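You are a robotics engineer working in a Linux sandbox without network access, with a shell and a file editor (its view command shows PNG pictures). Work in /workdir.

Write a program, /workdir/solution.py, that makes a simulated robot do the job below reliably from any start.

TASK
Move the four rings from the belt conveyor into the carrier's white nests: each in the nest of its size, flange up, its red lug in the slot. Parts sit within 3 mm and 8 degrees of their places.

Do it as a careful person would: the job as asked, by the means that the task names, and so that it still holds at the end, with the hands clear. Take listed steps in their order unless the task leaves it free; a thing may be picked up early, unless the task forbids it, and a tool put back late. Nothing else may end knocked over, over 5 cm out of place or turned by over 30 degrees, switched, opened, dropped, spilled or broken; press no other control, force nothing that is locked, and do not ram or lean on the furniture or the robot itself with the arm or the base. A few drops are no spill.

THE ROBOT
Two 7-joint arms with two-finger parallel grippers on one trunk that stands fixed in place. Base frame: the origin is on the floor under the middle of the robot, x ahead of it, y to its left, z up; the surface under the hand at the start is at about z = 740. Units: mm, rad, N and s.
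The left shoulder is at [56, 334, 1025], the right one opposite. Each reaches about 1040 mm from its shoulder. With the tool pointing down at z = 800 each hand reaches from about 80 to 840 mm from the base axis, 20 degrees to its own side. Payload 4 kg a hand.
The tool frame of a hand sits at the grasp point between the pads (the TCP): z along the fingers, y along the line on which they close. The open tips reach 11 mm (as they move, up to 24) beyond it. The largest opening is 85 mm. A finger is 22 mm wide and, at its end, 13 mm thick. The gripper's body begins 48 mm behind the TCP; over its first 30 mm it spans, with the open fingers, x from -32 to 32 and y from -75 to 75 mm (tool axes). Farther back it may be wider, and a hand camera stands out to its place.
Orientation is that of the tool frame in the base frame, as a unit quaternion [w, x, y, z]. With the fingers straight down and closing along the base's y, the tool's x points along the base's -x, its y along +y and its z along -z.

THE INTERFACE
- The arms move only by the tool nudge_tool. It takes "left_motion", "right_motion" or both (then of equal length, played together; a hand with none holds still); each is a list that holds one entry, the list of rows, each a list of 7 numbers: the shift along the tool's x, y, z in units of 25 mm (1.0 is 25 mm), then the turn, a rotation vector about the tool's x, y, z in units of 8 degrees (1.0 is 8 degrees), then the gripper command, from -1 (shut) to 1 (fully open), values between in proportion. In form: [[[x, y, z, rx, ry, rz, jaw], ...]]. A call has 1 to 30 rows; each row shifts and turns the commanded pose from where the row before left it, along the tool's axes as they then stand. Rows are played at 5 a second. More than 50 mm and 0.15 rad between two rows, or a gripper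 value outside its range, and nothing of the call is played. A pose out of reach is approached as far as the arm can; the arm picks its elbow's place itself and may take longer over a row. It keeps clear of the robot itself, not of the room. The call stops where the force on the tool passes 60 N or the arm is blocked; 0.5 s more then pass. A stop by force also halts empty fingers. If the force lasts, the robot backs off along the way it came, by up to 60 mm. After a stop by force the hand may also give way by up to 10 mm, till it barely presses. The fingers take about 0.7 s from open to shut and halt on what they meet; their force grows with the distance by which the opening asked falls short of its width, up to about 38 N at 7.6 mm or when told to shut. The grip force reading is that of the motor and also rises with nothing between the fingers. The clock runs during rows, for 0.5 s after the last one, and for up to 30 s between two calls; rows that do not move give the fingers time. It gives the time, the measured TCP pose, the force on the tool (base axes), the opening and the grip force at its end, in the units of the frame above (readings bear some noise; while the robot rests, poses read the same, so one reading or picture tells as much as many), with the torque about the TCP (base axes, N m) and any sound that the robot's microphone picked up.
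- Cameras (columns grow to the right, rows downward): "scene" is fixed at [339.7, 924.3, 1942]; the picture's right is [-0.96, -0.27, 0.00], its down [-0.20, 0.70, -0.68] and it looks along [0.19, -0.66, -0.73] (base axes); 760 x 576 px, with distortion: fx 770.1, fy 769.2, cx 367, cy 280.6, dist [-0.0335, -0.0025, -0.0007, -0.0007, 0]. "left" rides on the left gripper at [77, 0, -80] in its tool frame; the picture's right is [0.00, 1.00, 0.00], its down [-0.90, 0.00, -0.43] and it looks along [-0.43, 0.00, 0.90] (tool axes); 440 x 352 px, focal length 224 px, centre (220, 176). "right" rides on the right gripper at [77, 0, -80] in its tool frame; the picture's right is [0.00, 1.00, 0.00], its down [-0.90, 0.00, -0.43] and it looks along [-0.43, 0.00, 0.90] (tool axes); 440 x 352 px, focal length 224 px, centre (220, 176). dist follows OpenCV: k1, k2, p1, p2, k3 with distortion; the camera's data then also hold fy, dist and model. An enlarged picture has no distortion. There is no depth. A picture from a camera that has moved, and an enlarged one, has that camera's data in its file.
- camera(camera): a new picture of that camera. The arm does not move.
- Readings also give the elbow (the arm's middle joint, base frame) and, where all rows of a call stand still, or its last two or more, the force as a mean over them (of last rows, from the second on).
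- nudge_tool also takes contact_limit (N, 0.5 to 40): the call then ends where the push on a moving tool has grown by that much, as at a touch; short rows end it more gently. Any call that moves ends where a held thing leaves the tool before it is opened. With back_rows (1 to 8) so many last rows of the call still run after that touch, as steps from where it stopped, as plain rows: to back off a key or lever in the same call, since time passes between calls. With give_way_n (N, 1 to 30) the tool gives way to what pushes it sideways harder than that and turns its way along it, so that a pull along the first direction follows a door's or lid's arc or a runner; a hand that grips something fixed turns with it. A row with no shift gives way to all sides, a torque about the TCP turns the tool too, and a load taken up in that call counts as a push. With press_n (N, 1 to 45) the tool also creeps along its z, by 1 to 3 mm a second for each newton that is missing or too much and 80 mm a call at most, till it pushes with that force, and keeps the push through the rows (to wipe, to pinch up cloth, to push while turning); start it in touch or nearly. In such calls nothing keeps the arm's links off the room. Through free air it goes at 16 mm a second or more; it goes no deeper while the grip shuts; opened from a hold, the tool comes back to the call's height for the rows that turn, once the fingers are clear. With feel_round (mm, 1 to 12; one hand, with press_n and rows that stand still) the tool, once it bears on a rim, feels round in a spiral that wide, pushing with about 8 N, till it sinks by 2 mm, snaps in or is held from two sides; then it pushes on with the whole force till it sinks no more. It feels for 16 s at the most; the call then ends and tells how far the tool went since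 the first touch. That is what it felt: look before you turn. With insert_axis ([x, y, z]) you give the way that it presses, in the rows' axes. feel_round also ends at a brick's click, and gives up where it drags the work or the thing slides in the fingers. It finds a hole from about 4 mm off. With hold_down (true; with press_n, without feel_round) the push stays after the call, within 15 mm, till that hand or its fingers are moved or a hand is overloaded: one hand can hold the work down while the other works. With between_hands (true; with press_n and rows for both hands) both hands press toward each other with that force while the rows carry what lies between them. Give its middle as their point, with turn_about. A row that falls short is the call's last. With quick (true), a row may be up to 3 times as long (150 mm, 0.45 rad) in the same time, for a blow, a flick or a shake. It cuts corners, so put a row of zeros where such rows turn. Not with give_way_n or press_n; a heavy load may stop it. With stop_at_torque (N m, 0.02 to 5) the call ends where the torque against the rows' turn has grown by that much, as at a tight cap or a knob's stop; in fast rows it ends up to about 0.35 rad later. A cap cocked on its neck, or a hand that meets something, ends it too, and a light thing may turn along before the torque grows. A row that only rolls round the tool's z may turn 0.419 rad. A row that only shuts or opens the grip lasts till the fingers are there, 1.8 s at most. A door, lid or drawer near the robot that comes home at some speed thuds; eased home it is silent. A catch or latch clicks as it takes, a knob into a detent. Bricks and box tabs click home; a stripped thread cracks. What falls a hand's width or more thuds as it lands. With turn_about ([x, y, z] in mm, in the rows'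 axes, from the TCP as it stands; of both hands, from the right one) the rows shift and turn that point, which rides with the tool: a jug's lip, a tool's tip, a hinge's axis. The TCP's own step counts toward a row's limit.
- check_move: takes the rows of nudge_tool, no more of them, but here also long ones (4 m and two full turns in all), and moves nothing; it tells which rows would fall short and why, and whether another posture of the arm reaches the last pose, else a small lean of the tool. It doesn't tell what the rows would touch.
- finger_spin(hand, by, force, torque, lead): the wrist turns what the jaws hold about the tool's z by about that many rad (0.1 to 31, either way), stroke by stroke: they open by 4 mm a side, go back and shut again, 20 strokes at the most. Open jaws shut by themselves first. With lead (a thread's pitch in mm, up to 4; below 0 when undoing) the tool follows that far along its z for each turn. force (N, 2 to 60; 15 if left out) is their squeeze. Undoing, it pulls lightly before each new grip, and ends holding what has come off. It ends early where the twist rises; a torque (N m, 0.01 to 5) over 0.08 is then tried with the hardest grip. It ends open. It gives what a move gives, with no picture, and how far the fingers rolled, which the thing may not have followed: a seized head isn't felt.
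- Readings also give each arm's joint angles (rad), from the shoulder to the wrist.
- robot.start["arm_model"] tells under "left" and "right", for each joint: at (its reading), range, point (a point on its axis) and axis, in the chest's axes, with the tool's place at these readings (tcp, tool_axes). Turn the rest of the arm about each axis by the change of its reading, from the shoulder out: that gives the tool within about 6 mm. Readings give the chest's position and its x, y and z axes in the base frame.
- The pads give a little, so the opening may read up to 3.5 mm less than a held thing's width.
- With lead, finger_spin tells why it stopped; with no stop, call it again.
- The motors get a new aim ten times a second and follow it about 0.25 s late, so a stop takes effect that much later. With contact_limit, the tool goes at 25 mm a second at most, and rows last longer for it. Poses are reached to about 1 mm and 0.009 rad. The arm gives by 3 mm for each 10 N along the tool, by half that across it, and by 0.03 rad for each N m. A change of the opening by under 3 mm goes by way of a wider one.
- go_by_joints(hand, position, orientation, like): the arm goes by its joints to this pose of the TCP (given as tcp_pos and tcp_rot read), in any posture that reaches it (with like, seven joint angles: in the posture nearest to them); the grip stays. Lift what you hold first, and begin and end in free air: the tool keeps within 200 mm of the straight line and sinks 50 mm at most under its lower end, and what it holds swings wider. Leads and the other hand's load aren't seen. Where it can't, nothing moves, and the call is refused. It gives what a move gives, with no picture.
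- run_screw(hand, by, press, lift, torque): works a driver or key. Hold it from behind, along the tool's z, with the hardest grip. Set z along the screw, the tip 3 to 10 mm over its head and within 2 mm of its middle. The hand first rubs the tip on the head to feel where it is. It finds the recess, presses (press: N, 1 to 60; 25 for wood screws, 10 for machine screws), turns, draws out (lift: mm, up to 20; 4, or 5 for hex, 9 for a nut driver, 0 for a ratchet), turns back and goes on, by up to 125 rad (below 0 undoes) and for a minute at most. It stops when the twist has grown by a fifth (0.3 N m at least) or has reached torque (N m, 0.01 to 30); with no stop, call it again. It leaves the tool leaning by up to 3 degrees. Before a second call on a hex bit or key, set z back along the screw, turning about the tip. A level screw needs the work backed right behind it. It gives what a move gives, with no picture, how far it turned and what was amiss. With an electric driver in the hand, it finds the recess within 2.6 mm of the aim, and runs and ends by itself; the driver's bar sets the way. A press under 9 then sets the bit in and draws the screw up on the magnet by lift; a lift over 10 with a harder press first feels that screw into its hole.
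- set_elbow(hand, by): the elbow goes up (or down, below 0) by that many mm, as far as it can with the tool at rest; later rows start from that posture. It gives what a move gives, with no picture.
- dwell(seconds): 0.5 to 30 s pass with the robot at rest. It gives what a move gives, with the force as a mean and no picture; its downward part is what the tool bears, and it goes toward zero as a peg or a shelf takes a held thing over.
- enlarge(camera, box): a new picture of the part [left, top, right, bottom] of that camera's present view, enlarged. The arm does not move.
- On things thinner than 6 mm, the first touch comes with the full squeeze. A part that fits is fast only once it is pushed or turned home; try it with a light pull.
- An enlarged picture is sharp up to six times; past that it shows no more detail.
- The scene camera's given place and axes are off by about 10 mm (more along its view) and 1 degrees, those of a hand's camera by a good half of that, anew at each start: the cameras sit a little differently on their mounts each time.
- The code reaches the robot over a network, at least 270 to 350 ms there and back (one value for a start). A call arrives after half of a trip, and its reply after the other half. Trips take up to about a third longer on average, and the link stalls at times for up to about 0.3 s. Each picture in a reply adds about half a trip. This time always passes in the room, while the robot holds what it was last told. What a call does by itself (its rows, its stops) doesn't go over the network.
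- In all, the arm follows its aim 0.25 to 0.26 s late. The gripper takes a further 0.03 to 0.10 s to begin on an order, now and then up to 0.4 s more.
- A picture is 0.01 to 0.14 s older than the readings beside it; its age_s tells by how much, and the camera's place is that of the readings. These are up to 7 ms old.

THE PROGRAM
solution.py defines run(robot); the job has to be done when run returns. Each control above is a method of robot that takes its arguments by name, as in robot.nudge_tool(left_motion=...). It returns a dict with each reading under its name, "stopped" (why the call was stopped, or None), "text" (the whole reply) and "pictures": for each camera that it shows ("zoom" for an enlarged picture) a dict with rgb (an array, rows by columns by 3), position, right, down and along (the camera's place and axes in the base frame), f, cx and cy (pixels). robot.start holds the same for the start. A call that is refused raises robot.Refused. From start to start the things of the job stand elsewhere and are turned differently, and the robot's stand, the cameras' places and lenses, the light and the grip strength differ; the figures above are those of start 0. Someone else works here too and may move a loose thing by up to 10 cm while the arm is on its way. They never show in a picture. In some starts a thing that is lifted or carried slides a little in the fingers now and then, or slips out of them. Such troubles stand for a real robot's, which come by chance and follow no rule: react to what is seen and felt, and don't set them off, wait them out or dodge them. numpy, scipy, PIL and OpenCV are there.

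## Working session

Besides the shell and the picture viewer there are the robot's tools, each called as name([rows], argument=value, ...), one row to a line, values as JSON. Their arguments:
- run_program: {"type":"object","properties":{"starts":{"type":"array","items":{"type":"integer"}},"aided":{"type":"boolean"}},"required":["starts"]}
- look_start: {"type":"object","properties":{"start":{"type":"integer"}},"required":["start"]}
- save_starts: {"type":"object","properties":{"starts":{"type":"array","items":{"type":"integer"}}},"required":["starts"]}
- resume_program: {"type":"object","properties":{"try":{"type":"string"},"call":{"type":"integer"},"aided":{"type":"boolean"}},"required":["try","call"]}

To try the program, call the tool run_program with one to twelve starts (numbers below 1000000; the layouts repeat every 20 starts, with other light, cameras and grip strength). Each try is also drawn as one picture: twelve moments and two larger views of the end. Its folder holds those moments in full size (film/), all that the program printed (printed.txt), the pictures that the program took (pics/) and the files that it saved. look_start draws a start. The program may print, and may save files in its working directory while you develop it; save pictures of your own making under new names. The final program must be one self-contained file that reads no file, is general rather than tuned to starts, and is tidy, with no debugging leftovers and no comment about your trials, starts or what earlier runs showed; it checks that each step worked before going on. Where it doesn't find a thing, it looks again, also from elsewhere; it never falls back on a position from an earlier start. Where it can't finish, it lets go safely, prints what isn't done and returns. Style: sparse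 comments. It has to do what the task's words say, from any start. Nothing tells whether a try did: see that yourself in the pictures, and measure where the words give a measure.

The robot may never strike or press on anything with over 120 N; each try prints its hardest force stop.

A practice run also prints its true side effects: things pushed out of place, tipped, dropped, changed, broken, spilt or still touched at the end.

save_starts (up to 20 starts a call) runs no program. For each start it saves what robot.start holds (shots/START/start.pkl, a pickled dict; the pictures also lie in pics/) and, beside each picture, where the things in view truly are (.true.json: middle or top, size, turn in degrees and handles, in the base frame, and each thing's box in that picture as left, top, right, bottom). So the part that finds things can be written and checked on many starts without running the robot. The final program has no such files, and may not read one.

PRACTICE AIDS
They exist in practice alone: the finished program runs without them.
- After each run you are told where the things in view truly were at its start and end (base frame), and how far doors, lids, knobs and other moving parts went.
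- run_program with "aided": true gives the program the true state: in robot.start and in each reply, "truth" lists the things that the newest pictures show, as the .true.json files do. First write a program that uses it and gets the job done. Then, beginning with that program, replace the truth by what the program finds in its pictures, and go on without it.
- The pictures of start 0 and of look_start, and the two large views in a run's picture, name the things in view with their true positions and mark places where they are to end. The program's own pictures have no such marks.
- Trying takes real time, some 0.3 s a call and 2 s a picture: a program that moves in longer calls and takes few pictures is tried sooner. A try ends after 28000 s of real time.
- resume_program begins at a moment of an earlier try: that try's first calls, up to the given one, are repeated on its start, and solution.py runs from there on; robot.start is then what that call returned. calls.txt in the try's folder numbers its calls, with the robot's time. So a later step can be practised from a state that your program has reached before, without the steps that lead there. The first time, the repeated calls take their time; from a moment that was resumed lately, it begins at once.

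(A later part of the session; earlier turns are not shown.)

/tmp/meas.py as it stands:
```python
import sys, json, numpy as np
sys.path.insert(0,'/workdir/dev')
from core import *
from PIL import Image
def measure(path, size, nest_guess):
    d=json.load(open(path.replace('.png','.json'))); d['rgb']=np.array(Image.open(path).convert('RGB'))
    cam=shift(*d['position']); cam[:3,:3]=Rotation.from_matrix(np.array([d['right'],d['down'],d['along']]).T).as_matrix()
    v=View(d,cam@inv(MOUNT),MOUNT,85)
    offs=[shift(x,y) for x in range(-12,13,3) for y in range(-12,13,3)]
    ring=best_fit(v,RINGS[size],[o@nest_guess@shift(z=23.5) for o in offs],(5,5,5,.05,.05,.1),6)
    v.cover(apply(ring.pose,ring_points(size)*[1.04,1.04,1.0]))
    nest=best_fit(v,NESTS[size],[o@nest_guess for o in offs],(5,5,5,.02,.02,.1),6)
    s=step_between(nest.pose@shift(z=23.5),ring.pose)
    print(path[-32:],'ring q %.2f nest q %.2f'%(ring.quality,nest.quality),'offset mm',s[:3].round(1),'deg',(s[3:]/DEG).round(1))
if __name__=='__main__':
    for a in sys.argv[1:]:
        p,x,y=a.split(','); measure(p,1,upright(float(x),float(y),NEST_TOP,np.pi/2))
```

```bash
cd /workdir/dev; sed -n 330,651p p1_vision.py
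```

```text
    """Refine a pose on the picture's edges. spread: the guess's uncertainty along and about its axes.

    The quality is the share of the outline's length that is matched, in the direction where that is least.
    """
    pose, scale, firm = guess, view.scale(guess[:3, 3]), 1 / np.asarray(spread, float) ** 2
    for span in np.array([1, 0.75, 0.5, 0.35, 0.25, 0.25]) * reach * scale:
        span = max(span, 1.3)
        match = match_edges(view, shape, pose, span)
        if match.found.sum() < 25:
            return Fit(guess, 0.0, 0.0, None, None, None)
        points, pixels, normals, *_, share = (field[match.found] for field in match)
        for _ in range(4):
            relative = inv(view.pose) @ pose
            local = apply(relative, points)
            plane = local[:, :2] / local[:, 2:]
            error = ((view.f * plane + view.centre - pixels) * normals).sum(1)
            pull = (np.c_[normals, -(normals * plane).sum(1)] * view.f / local[:, 2:]) @ relative[:3, :3]
            jacobian = np.c_[pull, np.cross(points, pull)]
            weight = 1.5 * share / (1 + (error / (0.4 * span)) ** 2) / max(1, span / 2) ** 2
            normal = jacobian.T @ (jacobian * weight[:, None]) + np.diag(firm)
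            gradient = jacobian.T @ (weight * error) + firm * step_between(guess, pose)
            pose = pose @ step_pose(-np.linalg.solve(normal, gradient))
    tolerance = max(0.7, 0.4 * scale)
    match = match_edges(view, shape, pose, 1.5 * tolerance)
    good = match.found & (abs(match.offset) < tolerance)
    angles = np.arange(0, 180, 15) * DEG
    length = match.share * (np.c_[np.cos(angles), np.sin(angles)] @ match.normals.T) ** 4
    quality = (length @ good / (length @ np.where(match.shown, 1, 0.3) + 1e-9)).min()
    proof = match.share @ (good - 0.5 * (match.shown & ~good)) / (5 * shape.radius)
    return Fit(pose, quality, quality + proof, match.points[good], match.pixels[good], match.normals[good])


def best_fit(view, shape, guesses, spread, keep=3):
    """Rank many guesses by the edges under them and refine the best few."""
    guesses = np.asarray(guesses)
    blur = 0.8 * view.scale(guesses[0][:3, 3])

    def support(poses, points, tangents):
        rotations = np.swapaxes(poses[:, :3, :3], 1, 2)
        pixels, normals = view.trace(points @ rotations + poses[:, None, :3, 3], tangents @ rotations)
        strength = view.edge_strength(pixels, normals, blur) * view.shows(pixels)
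        return (strength / (strength + 5)).mean(1)

    if len(guesses) > 8 * keep:
        points, tangents = shape.edges(apply(inv(guesses.mean(0)), view.eye)) \
            if np.linalg.det(guesses.mean(0)) > 0.7 else shape.face
        guesses = guesses[np.argsort(-support(guesses, points, tangents))[:8 * keep]]
    merit = [support(g[None], *shape.edges(apply(inv(g), view.eye)))[0] for g in guesses]
    fits = [fit_shape(view, shape, guesses[i], spread) for i in np.argsort(merit)[::-1][:keep]]
    return max(fits, key=merit_of)


def fit_nest(view, nest, poses):
    return best_fit(view, nest, poses, (5, 5, 3, 0.01, 0.01, 0.15))


def spot_nests(view):
    """Glimpses of empty nests in a wide picture. A camera that sits off along its view sees them all a size off."""
    pitch = 1.5
    grid = np.stack(np.meshgrid(np.arange(150, 900, pitch), np.arange(-650, 650, pitch), [NEST_TOP],
                                indexing="ij"), -1)[:, :, 0]
    pixels, grey = view.project(grid), view.rgb.min(2)
    plan = view.sample(grey, pixels)
    radius = pitch * np.hypot(*np.mgrid[-27:28, -27:28])
    angles = np.arange(0, 360, 3) * DEG
    midways = np.arange(17, 35, 1.0)
    scores = np.array([cv2.matchTemplate(plan, (abs(radius - midway) < 4).astype(np.float32), cv2.TM_CCOEFF_NORMED)
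                       for midway in midways])
    score, midways = np.pad(scores.max(0), 27) * view.shows(pixels), np.pad(midways[scores.argmax(0)], 27)
    found = []
    for i, j in np.argwhere((score == maximum_filter(score, 21)) & (score > 0.55)):
        rim = view.project(grid[i, j] + midways[i, j] * np.c_[np.cos(angles), np.sin(angles), 0 * angles])
        level = view.sample(grey, rim)
        gap = np.where(view.shows(rim), np.roll(level, 1) + level + np.roll(level, -1), np.inf) / 3
        white, middle = np.median(level), plan[i, j]
        if white < 110 or gap.min() > 0.75 * white or middle > 0.65 * white:
            continue
        guess = upright(*grid[i, j], angles[gap.argmin()])
        for nest in NESTS:
            placed = view.farther(guess, nest.midway / midways[i, j])
            fit = fit_nest(view, nest, [placed]) if abs(placed[2, 3] - NEST_TOP) < 35 else None
            if fit and fit.quality > 0.5:
                scale = (view.eye[2] - NEST_TOP) / (view.eye[2] - fit.pose[2, 3])
                found.append(Glimpse(view.farther(fit.pose, scale), fit.quality, scale * nest.midway))
    return found


def agree(a, b):
    return apart(a, b) < 35 and angle_between(a, b) < 12 * DEG


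def rank_nests(glimpses):
    """The four nests that are best borne out, numbered by how large they look; none unless they form a row."""
    groups = []
    while glimpses and len(groups) < 4:
        groups.append(max(([g for g in glimpses if agree(g.pose, seed.pose)] for seed in glimpses),
                          key=lambda group: sum(g.quality for g in group)))
        glimpses = [g for g in glimpses if all(apart(g.pose, other.pose) > 35 for other in groups[-1])]
    groups.sort(key=lambda group: np.median([g.midway for g in group]))
    means = np.array([np.mean([g.pose for g in group], 0) for group in groups])
    if len(means) < 4 or np.linalg.svd((means - means.mean(0))[:, :2, 3])[1][1] > 30:
        return {}
    return {size: upright(*mean[:3, 3], yaw_of(mean)) for size, mean in enumerate(means)}


def fit_nests(view, glimpses, nests):
    """{size: Fit} for those of the numbered nests that were glimpsed in this view."""
    fits = {}
    for size, pose in nests.items():
        guesses = [view.farther(g.pose, NESTS[size].midway / g.midway) for g in glimpses if agree(g.pose, pose)]
        if guesses:
            fits[size] = fit_nest(view, NESTS[size], guesses)
    return {size: fit for size, fit in fits.items() if fit.quality > 0.4}


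def on_cap(ring, orientations, places):
    """Ring poses, in every orientation, whose red cap lies at each of the places."""
    poses = np.repeat(np.asarray(orientations), len(places), 0)
    poses[:, :3, 3] = np.tile(places, (len(orientations), 1)) - poses[:, :3, :3] @ ring.cap
    return poses


YAWS = [turn(z=a * DEG) for a in range(0, 360, 4)]


def cap_spots(view):
    """Places that could be the red caps of rings standing on the belt."""
    caps = [(view.point_at(pixel, BELT + RING_HEIGHT - 0.8), area) for pixel, area in view.red_spots]
    return [cap for cap, area in caps
            if 12 < area / view.scale(cap) ** 2 < 130 and np.linalg.norm(cap - view.eye) < 450]


def spot_rings(view):
    """Rings that stand flange up on the belt, as {size: Fit}."""
    top, found = BELT + RING_HEIGHT, []
    for cap, (size, ring) in itertools.product(cap_spots(view), enumerate(RINGS)):
        fit = best_fit(view, ring, on_cap(ring, YAWS, [cap]), (4, 4, 2, 0.015, 0.015, 0.15), 2)
        if fit.quality > 0.55 and abs(fit.pose[2, 3] - top) < 12:
            found.append((size, fit))
    chosen = {}
    for size, fit in sorted(found, key=lambda item: abs(item[1].pose[2, 3] - top) / 100 - item[1].quality):
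        if size not in chosen and all(apart(fit.pose, other.pose) > 25 for other in chosen.values()):
            chosen[size] = fit
    return chosen


LOOSE = (8, 8, 8, 0.2, 0.2, 0.1)
PITCH = 1.5
RIM = 28
SLOPES = 16


@functools.lru_cache(maxsize=64)
def outlines(size, distance):
    """A ring's edges from every side: its attitudes, and each edge point's slope, row and column."""
    attitudes, lengths, marks = [], [], []
    for polar in np.arange(0, 181, 10) * DEG:
        tipped = turn(y=-polar) @ shift(*-MIDDLE)
        points, tangents = BUSHES[size].edges(apply(inv(tipped), [0, 0, distance]))
        ends = [apply(tipped, points + along * tangents) for along in (0, 1)]
        start, end = ((p[:, 0] + 1j * p[:, 1]) * distance / (distance - p[:, 2]) for p in ends)
        length = np.cumsum(shares(np.c_[start.real, start.imag]))
        picked = np.searchsorted(length, (np.arange(72) + 0.5) / 72 * length[-1])
        picked = picked[np.argsort(abs(np.sin(np.angle(end - start)[picked])))]
        for spin in np.linspace(0, 2 * np.pi, max(round(36 * np.sin(polar)), 1), endpoint=False):
            spots, slopes = start[picked] * np.exp(1j * spin) / PITCH, np.angle(end - start)[picked] + spin
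            attitudes.append(turn(z=spin) @ tipped)
            lengths.append(length[-1])
            marks.append([np.round(slopes / np.pi * SLOPES) % SLOPES, spots.imag + RIM, spots.real + RIM])
    marks = np.moveaxis(np.clip(np.round(marks), 0, 2 * RIM).astype(int), 1, 0)
    return np.array(attitudes), np.float32(lengths / np.mean(lengths)), marks


def scan(view, size, middle, span, keep=1):
    """The likeliest poses, in any attitude, of a ring within span of middle, as [(merit, pose)]."""
    sight = view.eye - middle
    distance = np.linalg.norm(sight)
    frame = shift(*middle) @ turn(z=np.arctan2(sight[1], sight[0])) @ turn(y=np.arccos(sight[2] / distance))
    half = round(span / PITCH)
    ticks = (np.arange(2 * (2 * (half + RIM) + 1)) - 2 * (half + RIM) - 0.5) * PITCH / 2
    pixels = view.project(apply(frame, np.stack([*np.meshgrid(ticks, ticks), np.zeros((len(ticks),) * 2)], -1)))
    scale = view.f / distance
    source = cv2.GaussianBlur(view.rgb, (0, 0), 0.35 * scale) if scale > 1.5 else view.rgb
    patch = cv2.remap(source, pixels.astype(np.float32), None, cv2.INTER_LINEAR, borderMode=cv2.BORDER_REPLICATE)
    patch = cv2.GaussianBlur(patch, (0, 0), 0.8)
    field = ((cv2.Sobel(patch, -1, 0, 1) / 8 - 1j * cv2.Sobel(patch, -1, 1, 0) / 8) ** 2).mean(2)
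    strength = np.sqrt(abs(field)) + 1e-3
    field *= view.shows(pixels) * (view.sample(view.explained, pixels) == 0) / (strength * (strength + 4))
    field = field.reshape(len(ticks) // 2, 2, -1, 2).mean((1, 3))
    maps = np.array([cv2.GaussianBlur((field * np.exp(-2j * np.pi * k / SLOPES)).real, (0, 0), 0.6)
                     for k in range(SLOPES)])
    windows = sliding_window_view((100 * maps).astype(np.int8), (2 * half + 1,) * 2, (1, 2))
    attitudes, lengths, marks = outlines(size, round(1.12 ** round(np.log(distance) / np.log(1.12))))
    thirds = windows[tuple(marks)].reshape(len(attitudes), 3, 24, -1).sum(2, dtype=np.int16)
    merit = (thirds.sum(1, dtype=np.int16) + 3 * thirds.min(1)) * (lengths[:, None] ** 0.4 / 14400)
    found = []
    for i in np.argsort(-merit.max(1)):
        row, column = divmod(merit[i].argmax(), 2 * half + 1)
        pose = frame @ shift((column - half) * PITCH, (row - half) * PITCH) @ attitudes[i]
        if all(pose[:3, 2] @ other[:3, 2] < 0.98 or apart(pose, other) > 6 for _, other in found):
            found.append((merit[i].max(), pose))
            if len(found) == keep:
                break
    return found


def cap_sign(view, ring, pose):
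    """Near 1 if red shows where the cap would be, -1 if it ought to and doesn't, else 0."""
    cap = apply(pose, ring.cap)
    pixel, scale = view.project(cap), view.scale(cap)
    miss = min((np.linalg.norm(spot - pixel) / scale for spot, area in view.red_spots
                if 4 < area / scale ** 2 < 200), default=np.inf)
    if miss < 5:
        return 1 - miss / 8
    return -float(view.shows(pixel) and view.ray(pixel) @ pose[:3, 2] < -0.3)


def find_lug(view, ring, pose):
    """The best Fit of the lugged ring for a pose whose turn about the ring's axis is unknown."""
    def evidence(turned):
        points, tangents = ring.edges(apply(inv(turned), view.eye), ring.rib)
        pixels, normals = view.trace(apply(turned, points), tangents @ turned[:3, :3].T)
        strength = view.edge_strength(pixels, normals, 0.6 * view.scale(pose[:3, 3]))[view.shows(pixels)]
        return (strength / (strength + 5) - 0.45).sum() / 10 + 2 * cap_sign(view, ring, turned)

    merits = np.array([evidence(pose @ yaw) for yaw in YAWS])
    peaks = [i for i in np.argsort(-merits) if merits[i] == maximum_filter(merits, 7, mode="wrap")[i]]
    return max((fit_ring(view, ring, pose @ YAWS[i]) for i in peaks[:3]), key=merit_of)


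def fit_ring(view, ring, guess):
    fit = fit_shape(view, ring, guess, LOOSE)
    sign = cap_sign(view, ring, fit.pose) if ring.lug else 0
    return fit._replace(quality=fit.quality + min(0.08 * sign, 0.25 * sign), merit=fit.merit + 0.3 * sign)


def polish(view, ring, fit, tries):
    """Shake a fit and refine it again, to get it off neighbouring edges."""
    chance = np.random.default_rng(0)
    for _ in range(tries):
        depth = chance.normal(0, 0.025) * (fit.pose[:3, 3] - view.eye)
        wobble = shift(*MIDDLE) @ turn(*chance.normal(0, (0.13, 0.13, 0.03))) @ shift(*-MIDDLE)
        fit = max(fit, fit_ring(view, ring, shift(*depth) @ fit.pose @ wobble), key=merit_of)
    return fit


def alike(a, b):
    return a[:3, 2] @ b[:3, 2] > 0.93 and np.linalg.norm(apply(a, MIDDLE) - apply(b, MIDDLE)) < 9


def locate(view, size, middle, plausible, guess=None):
    """The best Fit of a ring in any plausible attitude near middle, or None. One like the guess is favoured."""
    ring, bush, fits = RINGS[size], BUSHES[size], []
    if guess is not None:
        fits.append(polish(view, ring, fit_ring(view, ring, guess), 5))
        if fits[0].quality > 0.82 and plausible(fits[0].pose):
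            return fits[0]
    seeds = [pose for depth in (0.92, 1, 1.08)
             for _, pose in scan(view, size, view.eye + depth * (middle - view.eye), 20, 14)]
    rough = []
    for fit in sorted((fit_shape(view, bush, pose, LOOSE, 3.5) for pose in seeds), key=merit_of, reverse=True):
        rough += [] if any(alike(fit.pose, other.pose) for other in rough) else [fit]
    rough = sorted((polish(view, bush, fit, 6) for fit in rough[:8]), key=merit_of, reverse=True)
    rough = [fit.pose for fit in rough if plausible(fit.pose)][:3] + [fit.pose for fit in fits]
    fits += [polish(view, ring, find_lug(view, ring, pose), 6) for pose in rough]
    for i, fit in enumerate(fits):
        if guess is not None and alike(fit.pose, guess):
            fits[i] = fit._replace(merit=fit.merit + 0.25 + 0.1 * (angle_between(fit.pose, guess) < 15 * DEG))
    return max((fit for fit in fits if plausible(fit.pose)), key=merit_of, default=None)


def level(view, size, pose):
    """The pose set square on a floor, if the picture bears that out."""
    ring, flipped = RINGS[size], DOWN if pose[2, 2] < 0 else np.eye(4)
    if tilt_of(pose @ flipped) > 7 * DEG:
        return pose
    best, needed = pose, fit_shape(view, ring, pose, LOOSE).quality - 0.08
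    for floor in (TABLE, PLATE, NEST_TOP, BELT):
        z = floor + RING_HEIGHT * (pose[2, 2] > 0)
        if abs(z - pose[2, 3]) < 10:
            guess = upright(*view.point_at(view.project(pose[:3, 3]), z), yaw_of(pose @ flipped)) @ flipped
            fit = fit_shape(view, ring, guess, (3, 3, 0.05, 0.001, 0.001, 0.1))
            if fit.quality > needed:
                best, needed = upright(*fit.pose[:2, 3], z, yaw_of(fit.pose @ flipped)) @ flipped, fit.quality
    return best


def spot_belt(views, carrier):
    """The green belt that runs beside the carrier: its frame (y along it) and half its length."""
    def greenness(frame, across, along):
        points = apply(frame, corners(across, along, [0])).reshape(len(across), len(along), 3)
        pixels = [view.project(points) for view in views]
        shown = np.array([view.shows(p) for view, p in zip(views, pixels)])
        levels = np.array([view.sample(green, p) for view, green, p in zip(views, greens, pixels)])
        return (levels * shown).sum(0) / np.maximum(shown.sum(0), 1)

    greens = [np.clip((v.rgb[..., 1] - v.rgb[..., ::2].max(2)) / (v.rgb[..., 1] + 15), 0, 0.2) for v in views]
    across, along = np.arange(50.0, 330), np.arange(-700.0, 700, 5)
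    edges = np.r_[[-1] * 9, 0, 0, [1] * 9, np.zeros(52), [1] * 9, 0, 0, [-1] * 9] / 18
    found = []
    for angle in np.arange(-8, 8.1, 0.25) * DEG:
        frame = at_height(carrier, BELT) @ turn(z=angle)
        contrast = np.convolve(greenness(frame, across, along[::4]).sum(1) * 20, edges, "same")
        found.append((contrast.max(), frame @ shift(x=across[contrast.argmax()] - 0.5)))
    contrast, frame = max(found, key=lambda item: item[0])
    profile = greenness(frame, (-30, 0, 30, -42, 42), along)
    on_belt = along[np.convolve(profile[:3].max(0) - profile[3:].mean(0) > 0.06, np.ones(5), "same") > 3]
    if contrast < 20 or len(on_belt) < 60:
        return None
    return frame @ shift(y=(on_belt[0] + on_belt[-1]) / 2), (on_belt[-1] - on_belt[0]) / 2


def spot_barrier(views, belt):
    """How far along the belt the light barrier's red reflector stands, or None. It is larger than a ring's cap."""
    found = [(np.inf, None)]
    for view in views:
        for pixel, area in view.red_spots:
            place = view.point_at(pixel, BELT + 16)
            x, y, _ = apply(inv(belt), place)
            if abs(abs(x) - 46) < 14 and area / view.scale(place) ** 2 > 115:
                found.append((np.linalg.norm(place - view.eye), y))
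    return min(found, key=lambda item: item[0])[1]
```

```bash
cd /workdir/dev; cat p2_arm.py; sed -n 284,296p p3_job.py
```

```text
def calibrate(sightings, nests):
    """Adjust the camera's mount and the nests to edges seen from several turns of the wrist.

    sightings is a list of (view, {size: Fit}). Returns the mount's correction and the nests.
    """
    sizes = sorted({size for _, fits in sightings for size in fits})
    spread = np.r_[4, 4, 7, 0.008, 0.008, 0.008, np.tile([20, 20, 0.3], len(sizes)),
                   np.tile([0.9, 0.9, 0.9, 0.002, 0.002, 0.002], len(sightings))]

    def unpack(x):
        x = x * spread
        moves = x[6:6 + 3 * len(sizes)].reshape(-1, 3)
        placed = {size: upright(*(nests[size][:2, 3] + move[:2]), NEST_TOP, yaw_of(nests[size]) + move[2])
                  for size, move in zip(sizes, moves)}
        return step_pose(x[:6]), placed, x[6 + 3 * len(sizes):].reshape(-1, 6)

    def errors(x):
        correction, placed, slips = unpack(x)
        out = [x]
        for (view, fits), slip in zip(sightings, slips):
            camera = view.tool @ step_pose(slip) @ inv(view.tool) @ view.pose @ correction
            for size, fit in fits.items():
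                pixels = view.project(apply(placed[size], fit.points), camera)
                out.append(((pixels - fit.pixels) * fit.normals).sum(1) / 0.7)
        return np.concatenate(out)

    result = least_squares(errors, np.zeros(len(spread)))
    if np.sqrt(np.mean(result.fun ** 2)) > 0.9 or abs(result.x).max() > 4.5:
        return None
    return unpack(result.x)[:2]


# ---------------------------------------------------------------- arms

class Setback(Exception):
    """A step didn't work out."""


OPEN = 85.0
HEADROOM = BELT + RING_HEIGHT + 20
ELBOW_UP = [-0.6, 0.4, 0.0, 1.7, 0.0, 1.2, 0.5]

Posture = namedtuple("Posture", "spare twist bend roll")


def heading(tool):
    return yaw_of(tool @ DOWN)


def lean_of(tool):
    return Rotation.from_matrix((tool @ DOWN @ turn(z=-heading(tool)))[:3, :3]).as_rotvec()


def glide(a, b, pace, swing=None, via=(), loaded=True):
    """Tool poses from a to b, at most pace mm apart, turning by swing about the vertical.

    A loaded tool's lean swings along, which keeps the load level.
    """
    swing = wrap(heading(b) - heading(a)) if swing is None else swing
    way, lean, along = np.array([a[:3, 3], *via, b[:3, 3]]), lean_of(a), swing * loaded
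    run = np.r_[0, np.cumsum(np.linalg.norm(np.diff(way, axis=0), axis=1) + 1e-6)]
    change = apply(turn(z=-along), lean_of(b)) - lean
    count = int(np.ceil(max(run[-1] / pace, (abs(swing) + np.linalg.norm(change)) / 0.14, 1)))
    return [upright(*(np.interp(t * run[-1], run, w) for w in way.T), t * along) @ turn(*(lean + t * change))
            @ turn(z=heading(a) + t * (swing - along)) @ DOWN for t in np.arange(1, count + 1) / count]


@functools.lru_cache(maxsize=None)
def hand_points(*widths):
    """Points on the outside of the fingers, the hand, its camera and the wrist, in the tool frame."""
    points = [corners((-32, 0, 32), np.linspace(-75, 75, 7), [-48]),
              corners((60, 80, 100), (-16, 16), (-74, -112)), corners((-58,), (-20, 20), (-80, -125)),
              corners((55, 85), (-48, 0, 48), (-140,)), corners((-45, 0, 45), (-45, 45), (-130, -220, -310))]
    for width, side in itertools.product(widths, (-1, 1)):
        half, tip = width / 2, tip_reach(width)
        points.append(corners(np.linspace(-11, 11, 5), side * (half + np.array([0, 6.5, 13])), [tip]))
        points.append(corners((-11, 0, 11), side * (half + np.array([0, 13])), (tip - 8, tip - 16)))
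        points.append(corners((-13, 0, 13), [side * (half + 18)], [tip - 25]))
        points.append(corners((-17, 0, 17), [side * (half + 30)], [tip - 42]))
    return np.vstack(points)


class Arm:
    def __init__(self, robot, side):
        self.robot, self.side = robot, side
        model = robot.start["arm_model"][side]
        joints = np.array(model["point"])
        self.shoulder = joints[1] + robot.start["chest position"]
        self.upper, self.fore = np.linalg.norm(joints[3] - joints[1]), np.linalg.norm(joints[5] - joints[3])
        self.hand = np.linalg.norm(model["tcp"] - joints[5])
        self.roll_sense = -np.sign(np.dot(model["axis"][6], model["tool_axes"][2]))
        self.outward = np.sign(self.shoulder[1])
        self.lens, self.mount = robot.start["pictures"][side], MOUNT
        self.rest = self.rolled(self.shoulder + [340, 250 * self.outward, -40], -0.5 * self.outward)
        self.opening, self.tangled = OPEN, False
        self.hold = None  # the tool's pose in the frame of the ring that it holds
        self.pose = np.eye(4)
        self.read(robot.start, trust=1)

    def read(self, reply, trust):
        pose = shift(*reply[self.side + "_tcp_pos"])
        pose[:3, :3] = Rotation.from_quat(np.roll(reply[self.side + "_tcp_rot"], -1)).as_matrix()
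        self.width = reply[self.side + "_width"]
        self.joints = reply[self.side + "_joint angles"]
        self.wrist_roll = self.roll_sense * self.joints[6]
        self.blend(pose, trust)

    def blend(self, reading, trust):
        """Readings are noisy, so they only pull at the reckoned pose, unless that is plainly off."""
        step = step_between(self.pose, reading)
        lost = np.linalg.norm(step[:3]) > 7 or np.linalg.norm(step[3:]) > 0.03
        self.pose = reading if lost else self.pose @ step_pose(trust * step)

    def posture(self, poses):
        """With the elbow up: the reach to spare and the wrist's three angles."""
        tool = poses[..., :3, 2]
        span = poses[..., :3, 3] - self.hand * tool - self.shoulder
        length, line = np.linalg.norm(span, axis=-1, keepdims=True), unit(span)
        up = unit([0, 0, 1] - line[..., 2:] * line)
        foot = (self.upper ** 2 - self.fore ** 2 + length ** 2) / (2 * length)
        forearm = unit(span - foot * line - np.sqrt(np.maximum(self.upper ** 2 - foot ** 2, 0)) * up)
        side = np.cross(up, line)
        x, y, z = np.einsum("...i,...ij->j...", forearm, poses[..., :3, :3])
        return Posture(np.minimum(self.upper + self.fore - length, length - 265)[..., 0],
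                       np.arctan2((tool * side).sum(-1), (tool * np.cross(side, forearm)).sum(-1)),
                       np.arccos(np.clip(z, -1, 1)), np.arctan2(y, x))

    def strain(self, poses):
        """A cost for each pose that grows toward the arm's limits and is inf beyond them."""
        spare, *angles = self.posture(poses)
        twist, bend, roll, lean = abs(np.array([*angles, np.pi - tilt_of(poses)])) / DEG
        over = np.maximum([(45 - spare) / 6, (roll - 135) / 8, (bend - 100) / 3, (25 - bend) / 3, (lean - 45) / 4], 0)
        fits = (spare > 12) & (twist < 115) & (bend > 8) & (bend < 114) & (roll < 162) & (lean < 73)
        return np.where(fits, over.sum(0) + lean / 6, np.inf)

    def swing(self, a, b, roll=0.0):
        """The turn from a to b that keeps the wrist's roll inside its range."""
        rolls = np.unwrap(self.posture(np.array([a] + glide(a, b, 60, loaded=False))).roll)
        end = roll + wrap(rolls[0] - roll) + rolls[-1] - rolls[0]
        return wrap(heading(b) - heading(a)) + wrap(end) - end

    def rolled(self, place, roll):
        """The tool pointing down at place, with the wrist at this roll."""
        return upright(*place, np.arctan2(*(place - self.shoulder)[1::-1]) + roll) @ DOWN

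    def rows(self, poses):
        steps = [step_between(a, b) for a, b in zip([self.pose] + poses, poses)]
        jaw = float(np.clip(2 * self.opening / OPEN - 1, -1, 1))
        return {self.side + "_motion": [[[*(s[:3] / 25).tolist(), *(s[3:] / (8 * DEG)).tolist(), jaw]
                                         for s in steps]]}

    def can_follow(self, poses):
        thinned = poses[::-1][::1 + len(poses) // 30][::-1]
        return "fall short" not in self.robot.check_move(**self.rows(thinned))["text"]

    def follow(self, poses, **options):
        """Move through the poses. Returns whether a touch ended the move."""
        lags = 0
        while poses:
            part, poses = poses[:30], poses[30:]
            reply = self.robot.nudge_tool(**self.rows(part), **options)
            stopped, beyond = reply["stopped"] or "", any("out of reach" in key for key in reply)
            self.pose = part[-1]
            self.read(reply, trust=1 if stopped or beyond else 0.35)
            if self.hold is not None and ("left the tool" in stopped or self.width < 20):
                self.hold = None
                raise Setback("it slipped out of the fingers")
            if stopped and "left the tool" not in stopped:
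                if options:
                    return True
                raise Setback(f"the {self.side} hand met something")
            misses = [np.linalg.norm(step_between(self.pose, pose) * [1, 1, 1, 150, 150, 150]) for pose in part]
            if misses[-1] > 8:
                lags += 1
                if lags > 2:
                    self.tangled = True
                    raise Setback(f"the {self.side} hand doesn't get there")
                nearest = int(np.argmin(misses))
                poses = glide(self.pose, part[nearest], 15) + part[nearest + 1:] + poses
        return False

    def line(self, goal, pace=20.0, **options):
        return self.follow(glide(self.pose, goal, pace), **options)

    def awkward(self):
        """Whether the shoulder or the wrist is flipped or wound up."""
        swivel, lift, upper_roll, _, fore_roll, bend, _ = self.joints
        return (lift < 0 and abs(swivel) > 1.5) or abs(upper_roll) > 2.0 or abs(fore_roll) > 2.4 or bend < 0

    def untangle(self):
        """Bring the joints back to their usual posture, high up at the arm's side."""
        with contextlib.suppress(Setback):
            self.line(at_height(self.pose, max(self.pose[2, 3], self.rest[2, 3])), pace=25)
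            self.line(shift(*(self.rest - self.pose)[:3, 3]) @ self.pose, pace=40)
        self.tangled = False
        orientation = np.roll(Rotation.from_matrix(self.rest[:3, :3]).as_quat(), 1)
        with contextlib.suppress(self.robot.Refused):
            self.read(self.robot.go_by_joints(hand=self.side, position=self.rest[:3, 3].tolist(),
                                              orientation=orientation.tolist(), like=ELBOW_UP), trust=1)

    def travel(self, goal):
        """Go to goal with the empty hand, above all that stands on the belt and the carrier."""
        if self.tangled or self.awkward():
            self.untangle()
        cruise = HEADROOM - min((hand_points(30.0) @ pose[2, :3]).min() for pose in (self.pose, goal))
        start, end = (at_height(pose, max(pose[2, 3], cruise)) for pose in (self.pose, goal))
        poses = glide(self.pose, start, 25) if self.pose[2, 3] < cruise - 3 else []
        poses += glide(start, end, 40, self.swing(start, end, self.wrist_roll), loaded=False)
        self.follow(poses + (glide(end, goal, 20) if goal[2, 3] < cruise - 1 else []))

    def park(self):
        if apart(self.pose, self.rest) > 20:
            self.travel(self.rest)

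    def set_opening(self, opening):
        self.opening, self.hold = opening, None
        self.follow([self.pose] * 2)

    def view_of(self, picture):
        camera = shift(*picture["position"])
        axes = np.array([picture["right"], picture["down"], picture["along"]]).T
        camera[:3, :3] = Rotation.from_matrix(axes).as_matrix()
        self.blend(camera @ inv(MOUNT), 0.3)
        return View(picture, self.pose, self.mount, self.width)

    def look(self):
        return self.view_of(self.robot.camera(camera=self.side)["pictures"][self.side])

    def zoom(self, places, radius):
        """An enlarged view that holds a ball of this radius round each place."""
        local = apply(inv(self.pose @ self.mount), np.atleast_2d(places))
        depth = np.maximum(local[:, 2:], 40)
        pixels = self.lens["f"] * local[:, :2] / depth + [self.lens["cx"], self.lens["cy"]]
        margin = self.lens["f"] * radius / depth * np.sqrt(1 + (local[:, :2] / depth) ** 2)
        low, high = (pixels - margin).min(0), (pixels + margin).max(0)
        frame = np.array(np.shape(self.lens["rgb"])[1::-1])
        half = frame * np.clip(((high - low) / frame).max(), 1 / 5, 1) / 2
        middle = np.clip((low + high) / 2, half, frame - half)
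        box = [int(round(v)) for v in (*(middle - half), *(middle + half))]
        return self.view_of(self.robot.enlarge(camera=self.side, box=box)["pictures"]["zoom"])


# ---------------------------------------------------------------- grips and obstacles

Grip = namedtuple("Grip", "cost hold width opening")
Block = namedtuple("Block", "top half radius hole", defaults=((0, 0), 0, 0))


@functools.lru_cache(maxsize=None)
def grips_of(size):
    """Grips across the flange, the body or the foot, and from end to end. hold: the tool in the ring's frame."""
    ring, grips = RINGS[size], []
    leans = [*range(-30, 31, 6), *range(42, 115, 12), *range(-42, -115, -12)]
    kinds = [(abs(lean) / 40, -FLANGE / 2, turn(y=lean * DEG), ring.radius) for lean in leans]
    kinds += [(3, -20, turn(y=side * lean * DEG), ring.body) for lean in range(66, 115, 12) for side in (-1, 1)]
    kinds += [(2, 2 - RING_HEIGHT, turn(y=lean * DEG), ring.body) for lean in range(72, 289, 12)]
    kinds += [(3, -RING_HEIGHT / 2, turn(x=side * np.pi / 2), RING_HEIGHT / 2) for side in (-1, 1)]
    for angle, (cost, z, attitude, half) in itertools.product(np.arange(-180, 180, 15) * DEG, kinds):
        across = abs(attitude[1, 1]) > 0.5
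        lug = across * max(ring.lug * abs(np.sin(angle)) + ring.lug_half * abs(np.cos(angle)) - half, 0)
        cost += across * (3 * abs(np.sin(angle)) + 5 * (np.cos(angle) < 0) + 8 * (abs(np.sin(angle)) > 0.8))
        pivot = upright(0, 0, z, angle) @ DOWN @ attitude
        for depth, gap in itertools.product((17, 13, 8, 4), (8, 4)):
            grips.append(Grip(cost + (17 - depth) * 0.8 + (8 - gap) / 2, pivot @ shift(z=depth - tip_reach(2 * half)),
                              2 * half, round(2 * (half + lug + gap))))
    return grips


@functools.lru_cache(maxsize=None)
def ring_points(size):
    """Points round a ring's body and flange and on its lug, in its frame."""
    ring, a = RINGS[size], np.arange(0, 360, 15) * DEG
    rims = [np.c_[r * np.cos(a), r * np.sin(a), np.full(len(a), z)] for r, z in (
        (ring.body, -RING_HEIGHT), (ring.body, -RING_HEIGHT / 2), (ring.radius, -FLANGE), (ring.radius, 0))]
    return np.vstack(rims + [corners([ring.lug], (-ring.lug_half, ring.lug_half), (0, -RING_HEIGHT))])


def ring_blocks(size, pose):
    ring, points = RINGS[size], apply(pose, ring_points(size))
    if tilt_of(pose) < 5 * DEG:
        return [Block(pose, radius=ring.radius), Block(pose @ shift(x=ring.radius), (3.5, 3.5))]
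    frame = upright(0, 0, points[:, 2].max(), np.arctan2(pose[1, 2], pose[0, 2]))
    low, high = (f(apply(inv(frame), points)[:, :2], axis=0) for f in (np.min, np.max))
    return [Block(frame @ shift(*(low + high) / 2), (high - low) / 2 - 8, 8)]


class Terrain:
    """What stands on the table, as upright boxes with rounded corners and perhaps a round hole."""

    def __init__(self, blocks):
        tops, self.half, self.radius, self.hole = map(np.array, zip(*blocks))
        self.middle, self.top = tops[:, 0, 3] + 1j * tops[:, 1, 3], tops[:, 2, 3]
        self.facing = np.exp(-1j * yaw_of(tops))

    def beside(self, points):
        """The level distance of each point from each block; below zero inside it."""
        local = (points[..., :1] + 1j * points[..., 1:2] - self.middle) * self.facing
        x, y = abs(local.real) - self.half[:, 0], abs(local.imag) - self.half[:, 1]
        outside = np.hypot(np.maximum(x, 0), np.maximum(y, 0)) + np.minimum(np.maximum(x, y), 0) - self.radius
        return np.where(self.hole > 0, np.maximum(outside, self.hole - abs(local)), outside)

    def ground(self, points, margin=0.0):
        """The greatest height within margin of each point."""
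        return np.where(self.beside(points) < margin, self.top, TABLE).max(-1)

    def clearance(self, points):
        gaps = np.hypot(np.maximum(self.beside(points), 0), np.maximum(points[..., 2:] - self.top, 0))
        return min(gaps.min(), points[..., 2].min() - TABLE)

    def bears(self, points, slack):
        """Whether a body with these points neither floats nor sinks in by more than slack."""
        return ((points[:, 2] - self.ground(points, -0.7 * slack)).min() > -slack
                and (points[:, 2] - self.ground(points, 4)).min() < slack)
                journey = apart(rings, start) / 40 + abs(stands[:, 2, 3] + 30 - start[2, 3]) / 20
                costs.append(4 * extra + awkward + journey)
            tools, costs = np.concatenate(tools), np.concatenate(costs)
        costs = costs + arm.strain(tools) - 4 * np.minimum(tools[:, 2, 0], 0)
        costs += abs(arm.posture(tools).roll - arm.posture(start).roll) / 2
        hand = hand_points(2 * RINGS[size].radius, 2 * RINGS[size].radius + 12)
        for i in np.argsort(costs)[:60]:
            room = terrain.clearance(apply(shift(z=3) @ tools[i], hand)) if costs[i] < np.inf else 0
            if room > (2.5 if stage == SEAT else 8):
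                yield costs[i] + 2 * max(0, 6 - room), tools[i]

    def route(self, arm, size, hold, start, goal, terrain):
        """Tool poses that carry a ring to just above goal, low and round other rings; None if out of reach."""
```

```bash
cd /workdir; ls runs | tail -30; ls runs/*5045* 2>/dev/null | head -30; cat dev/harness.py; cat dev/drop.py; cat dev/dragtest.py; cat dev/meas.py
```

```text
029_start409
029_start410
030_start411
030_start412
030_start413
030_start414
030_start415
030_start416
030_start417
030_start418
030_start419
030_start420
030_start421
030_start422
031_start5003
031_start5024
031_start5045
031_start5066
031_start5087
031_start5108
031_start5129
031_start5150
031_start5171
031_start5192
031_start5213
031_start5234
032_start5045
033_start5045
034_start5045
035_start5
runs/031_start5045:
calls.txt
film.png
printed.txt
solution.py

runs/032_start5045:
calls.txt
film
film.png
pics
printed.txt
solution.py

runs/033_start5045:
calls.txt
film
film.png
pics
printed.txt
solution.py

runs/034_start5045:
calls.txt
film
film.png
pics
printed.txt
solution.py


# ---- development harness
import pickle, time, functools
np.set_printoptions(precision=2, suppress=True, linewidth=200)
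import builtins
_LOG = open('log.txt', 'w') if __name__ != 'core' else None
def _log(*a): builtins.print(*a, file=_LOG, flush=True)
def print(*a): _log('>>>', *a); builtins.print(f'[{_T[0]:.0f}]', *[str(x)[:150] for x in a])
_REC = []
_T = [0.0]
def _p(T):
    return f"({T[0,3]:.1f},{T[1,3]:.1f},{T[2,3]:.1f} yaw {yaw_of(T if T[2,2]>0 else T@DOWN)/DEG:.1f} tilt {tilt_of(T)/DEG:.1f})"
def _f(x):
    if isinstance(x, Fit): return f"q{x.quality:.2f}{_p(x.pose)}c{np.round(apply(x.pose, MIDDLE),1)}"
    if isinstance(x, Plan): return f"{x.arm.side} cost {x.grip.cost:.1f} w{x.grip.width} o{x.grip.opening} hold{_p(x.grip.hold)} tool{_p(x.tool)}"
    if isinstance(x, np.ndarray) and x.shape == (4, 4): return _p(x)
    if isinstance(x, dict): return '{' + ', '.join(f"{k}:{_f(v)}" for k, v in x.items()) + '}'
    if isinstance(x, tuple): return '(' + ', '.join(_f(v) for v in x) + ')'
    if isinstance(x, list): return '[' + ', '.join(_f(v) for v in x) + ']' if len(x) < 5 else f'[{len(x)} items]'
    if isinstance(x, (Arm, View, Job)): return ''
    if isinstance(x, float): return f'{x:.2f}'
    return str(x)
def _slim(a):
    if isinstance(a, View):
        return dict(view=1, rgb=a.rgb.astype(np.uint8), f=a.f, centre=a.centre, tool=a.tool, pose=a.pose, mask=a.mask.copy(), explained=a.explained.copy())
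    if isinstance(a, (Job, Arm)) or callable(a): return None
    if isinstance(a, Fit): return ('fit', a.pose, a.quality)
    if isinstance(a, dict): return {k: _slim(v) for k, v in a.items()}
    if isinstance(a, (tuple, list, type({}.values()))): return [_slim(v) for v in a]
    if isinstance(a, Shape): return (type(a).__name__, a.bore)
    return a
def _wrap(owner, name, record=False, enter=False):
    fn = owner[name] if isinstance(owner, dict) else getattr(owner, name, None)
    if fn is None: return
    def w(*a, **k):
        t = time.process_time()
        if enter: _log(f"[{_T[0]:.0f}] {name}...", [_f(x) for x in a[1:]])
        try:
            r = fn(*a, **k)
        except Setback as e:
            _log(f"[{_T[0]:.0f}] {name} SETBACK {e}"); raise
        tag = f' R{len(_REC)}' if record else ''
        _log(f"[{_T[0]:.0f}] {name}{tag} -> {_f(r)} ({time.process_time()-t:.1f}s)")
        if record: _REC.append((name, _T[0], _slim(a), _slim(r), _TRUTH[0]))
        return r
    if isinstance(owner, dict): owner[name] = w
    else: setattr(owner, name, w)
_TRUTH = [None]
for _n in ('spot_nests', 'spot_rings', 'spot_belt', 'spot_barrier', 'locate'):
    if _n in globals(): _wrap(globals(), _n, True)
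for _n in ('calibrate', 'level'): _wrap(globals(), _n)
for _n in ('plan', 'sight', 'confirm', 'way', 'check'): _wrap(Job, _n)
for _n in ('pick', 'insert', 'advance', 'search', 'shed', 'deliver', 'push'): _wrap(Job, _n, enter=True)
_wrap(Job, 'hunt', True)
class _Spy:
    def __init__(s, robot):
        s._r = robot; s.start = dict(robot.start); s.Refused = robot.Refused; s.n = 0
        if 'arm_model' not in s.start:
            import json
            s.start['arm_model'] = json.loads('{"left": {"at": [-0.33249, 0.42935, -0.73915, 1.61321, 0.30369, 1.21737, 2.67402], "range": [[-3.05433, 3.05433], [-2.19911, 2.19911], [-3.05433, 3.05433], [0.03491, 2.53073], [-3.05433, 3.05433], [-2.04204, 2.04204], [-3.05433, 3.05433]], "point": [[60.0, 330.0, -128.4], [58.2, 335.1, 0.0], [139.0, 369.7, 191.3], [219.6, 392.5, 384.3], [392.0, 298.7, 314.0], [480.7, 253.7, 277.4], [480.6, 253.6, 109.9]], "axis": [[0.0, 0.0, -1.0], [-0.3263, 0.9453, 0.0], [0.3935, 0.1359, 0.9092], [0.3378, 0.8985, -0.2805], [0.8375, -0.4229, -0.346], [0.4508, 0.8926, 0.0002], [0.0002, 0.0001, -1.0]], "slides": [false, false, false, false, false, false, false], "tcp": [480.6, 253.6, -32.1], "tool_axes": [[-1.0, 0.0001, -0.0002], [0.0001, 1.0, 0.0001], [0.0002, 0.0001, -1.0]]}, "right": {"at": [-0.36792, 0.31765, -1.01142, 1.51617, 0.26965, 1.4556, 2.48954], "range": [[-3.05433, 3.05433], [-2.19911, 2.19911], [-3.05433, 3.05433], [0.03491, 2.53073], [-3.05433, 3.05433], [-2.04204, 2.04204], [-3.05433, 3.05433]], "point": [[60.0, -330.0, -128.4], [58.1, -335.0, 0.0], [117.1, -364.6, 199.9], [174.8, -383.2, 401.4], [335.9, -252.6, 379.4], [419.5, -188.6, 367.4], [419.5, -188.3, 199.9]], "axis": [[0.0, 0.0, 1.0], [0.3596, 0.9331, 0.0], [-0.2914, 0.1123, -0.95], [-0.5605, 0.7847, 0.2647], [-0.7899, -0.6026, 0.1135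], [-0.6065, 0.7951, 0.0001], [-0.0011, -0.0009, 1.0]], "slides": [false, false, false, false, false, false, false], "tcp": [419.7, -188.2, 57.9], "tool_axes": [[-1.0, 0.0003, -0.0011], [0.0003, 1.0, 0.0009], [0.0011, 0.0009, -1.0]]}}')
        if 'left' not in s.start.get('pictures', {}) or 'right' not in s.start['pictures']:
            s.start['pictures'] = {c: robot.camera(camera=c)['pictures'][c] for c in ('left', 'right')}
    def __getattr__(s, name):
        def call(**k):
            r = getattr(s._r, name)(**k); s.n += 1
            if 'time' in r: _T[0] = r['time']
            if name == 'nudge_tool':
                h = 'left' if 'left_motion' in k else 'right'
                extra = {a: b for a, b in r.items() if not a.startswith(('left_', 'right_', 'chest', 'left joints', 'right joints')) and a not in ('text', 'time', 'pictures', 'truth') and b}
                _log(f"   #{s.n} {h[0]} {len(k[h+'_motion'][0])}r", r[h + '_tcp_pos'], 'F', r[h + '_contact_force'], 'w', r[h + '_width'], 'q', np.round(r[h + '_joint angles'], 1), k.get('contact_limit', ''), str(extra)[:230] if extra else '')
            elif name == 'check_move':
                if 'fall short' in r['text']: _log(f"   #{s.n}", name, r['text'][:300])
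            elif name not in ('camera', 'enlarge'): _log(f"   #{s.n}", name, r.get('time'), r.get('stopped'))
            if 'truth' in r and name in ('enlarge', 'camera'):
                _TRUTH[0] = [t for t in r['truth'] if 'ring' in t['name']]
                if name == 'enlarge': _log(f'   #{s.n} zoom', [(t['name'][:8], t['centre'], t['yaw'], t['tilt']) for t in _TRUTH[0]])
            return r
        return call
_run = run
def run(robot):
    try:
        _run(_Spy(robot))
    finally:
        pickle.dump(_REC, open('rec.pkl', 'wb'))


# ---- practice only: let go of each ring once somewhere on its way
_dropped = set()
_rng = np.random.default_rng(int(time.time() * 1000) % 100000)
_deliver = Job.deliver
def _dropping(self, size, stages):
    arm = self.arm
    if size in _dropped: return _deliver(self, size, stages)
    _dropped.add(size)
    stage, goal, route = self.way(size, arm.hold, arm.pose, stages)
    if len(route) < 5: return _deliver(self, size, stages)
    n = int(_rng.integers(3, len(route)))
    if n > 20: arm.follow(route[:n - 10]); route = route[n - 10:]; n = 10
    rows = arm.rows(route[:n + 3])
    for r in rows[arm.side + '_motion'][0][n - 1:]: r[6] = 2 * (arm.width + 12) / 85 - 1
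    arm.read(arm.robot.nudge_tool(**rows), 1)
    arm.hold = None
    arm.line(shift(z=30) @ arm.pose) if False else None
    arm.set_opening(min(arm.width, 80)); arm.line(shift(z=40) @ arm.pose)
    self.last_seen[size] = arm.pose[:3, 3] - [0, 0, 40]
    raise Setback("TEST DROP")
Job.deliver = _dropping

def run(robot):
    job = Job(robot)
    arm = job.use(job.arms[1])
    def where():
        return [(t["centre"], t["yaw"]) for t in robot.camera(camera="right")["truth"] if "carrier" in t["name"]]
    arm.opening = 0
    arm.travel(upright(455, -100, 850, 0) @ DOWN)
    for limit in (1.0, 1.5, 2.0):
        for _ in range(2):
            a = arm.line(shift(y=120) @ arm.pose, pace=15, contact_limit=limit)
            b = arm.line(upright(455, -100, 850, 0) @ DOWN, pace=15, contact_limit=limit)
            print("free", limit, a, b)
    arm.line(upright(455, -100, 756 + tip_reach(0), 0) @ DOWN, pace=4, contact_limit=5)
    print(where())
    for limit, d in ((8, 1), (5, -1), (3, 1), (2, -1), (1.5, 1)):
        poses = glide(arm.pose, shift(y=50 * d) @ arm.pose, 15)
        r = robot.nudge_tool(**arm.rows(poses), contact_limit=limit)
        arm.pose = poses[-1]; arm.read(r, 1)
        print(limit, r["time"], r["stopped"], r["right_tcp_pos"], r["right_contact_force"], where())
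    arm.line(shift(z=60) @ arm.pose)
"""meas.py RUN...: the small ring against its nest in the run's last close-up of it."""
from t_cal2 import *
for run in sys.argv[1:]:
    run='../runs/'+run; T=truth(int(run.split('start')[1]))[1]; size=1
    for path in sorted(glob.glob(run+'/pics/*_zoom.png'),key=lambda p:int(p.split('/')[-1].split('_')[0]))[::-1]:
        v=load(path)
        if np.linalg.norm(v.project(T[:3,3]+[0,0,6])-np.array(v.mask.shape[::-1])/2)<110: break
    offs=[shift(x,y) for x in range(-15,16,3) for y in range(-15,16,3)]
    ring=max((best_fit(v,RINGS[size],[o@T@shift(z=23.5+dz) for o in offs],(5,5,5,.05,.05,.1),6) for dz in (-10,0,10)),key=merit_of)
    v.cover(apply(ring.pose,ring_points(size)*[1.04,1.04,1.0]))
    seat=at_height(T,ring.pose[2,3]-23.5)
    nest=best_fit(v,NESTS[size],[o@seat for o in offs],(5,5,5,.02,.02,.1),6)
    s=step_between(nest.pose@shift(z=23.5),ring.pose)
    print(path[8:],'ring q %.2f nest q %.2f'%(ring.quality,nest.quality),'offset mm',s[:3].round(1),'deg',(s[3:]/DEG).round(1))
```

```bash
cd /workdir; sed -n 120,175p runs/031_start5045/calls.txt | cut -c1-220; head -30 runs/031_start5045/printed.txt | cut -c1-200; ls runs/030_start411 runs/029_start409; df -h /workdir
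```

```text
120 282.0 s enlarge
121 286.4 s check_move
122 293.3 s nudge_tool
123 294.9 s nudge_tool
124 295.2 s enlarge
125 297.2 s nudge_tool
126 297.6 s enlarge
127 300.3 s nudge_tool
128 300.7 s enlarge
129 302.6 s nudge_tool
130 304.4 s nudge_tool
131 304.7 s enlarge
132 310.7 s nudge_tool
133 314.7 s nudge_tool
134 315.1 s camera
135 315.6 s enlarge
136 316.6 s check_move
137 317.8 s nudge_tool
138 320.0 s nudge_tool
139 320.4 s enlarge
140 322.4 s nudge_tool
141 323.8 s nudge_tool
142 324.2 s enlarge
143 325.1 s check_move
144 331.9 s nudge_tool
145 333.2 s nudge_tool
146 334.5 s nudge_tool
147 335.9 s nudge_tool
148 337.8 s nudge_tool
149 343.1 s nudge_tool
150 347.3 s nudge_tool
151 347.7 s camera
152 351.0 s enlarge
153 354.6 s enlarge
154 358.1 s enlarge
155 361.6 s enlarge
156 365.1 s enlarge
157 370.3 s nudge_tool
158 370.6 s camera
159 373.0 s enlarge
160 375.6 s enlarge
161 378.5 s enlarge
162 381.6 s enlarge
163 385.6 s enlarge
164 393.5 s nudge_tool
165 393.8 s camera
166 394.3 s enlarge
167 395.2 s check_move
168 396.5 s nudge_tool
169 398.5 s nudge_tool
170 398.8 s enlarge
171 400.9 s nudge_tool
172 402.3 s nudge_tool
173 402.6 s enlarge
174 403.4 s check_move
175 405.2 s nudge_tool
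smallest ring: it slipped out of the fingers
smallest ring: it is no longer where it was
smallest ring: the fingers can't get at it
smallest ring: the fingers can't get at it
large ring: it slipped out of the fingers
large ring: it doesn't go into its nest
large ring: it isn't where it was put down
large ring: it is no longer where it was
large ring: it is no longer where it was
large ring: it is no longer where it was
largest ring: it isn't where it was put down
largest ring: it isn't to be seen
largest ring: it isn't to be seen
smallest ring: it can't be brought square over its nest
smallest ring: the right hand doesn't get there
smallest ring: it slipped out of the fingers
smallest ring: the right hand doesn't get there
smallest ring: it slipped out of the fingers
smallest ring: it isn't to be seen
large ring: it is no longer where it was
large ring: it is no longer where it was
large ring: it is no longer where it was
large ring: it is no longer where it was
large ring: it is no longer where it was
smallest ring: it isn't to be seen
large ring: it is no longer where it was
large ring: it is no longer where it was
large ring: it is no longer where it was
large ring: it is no longer where it was
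largest ring: it is no longer where it was
runs/029_start409:
calls.txt
film.png
printed.txt
solution.py

runs/030_start411:
calls.txt
film.png
printed.txt
solution.py
Filesystem      Size  Used Avail Use% Mounted on
/dev/vda        252G  2.4G   79G   3% /
```

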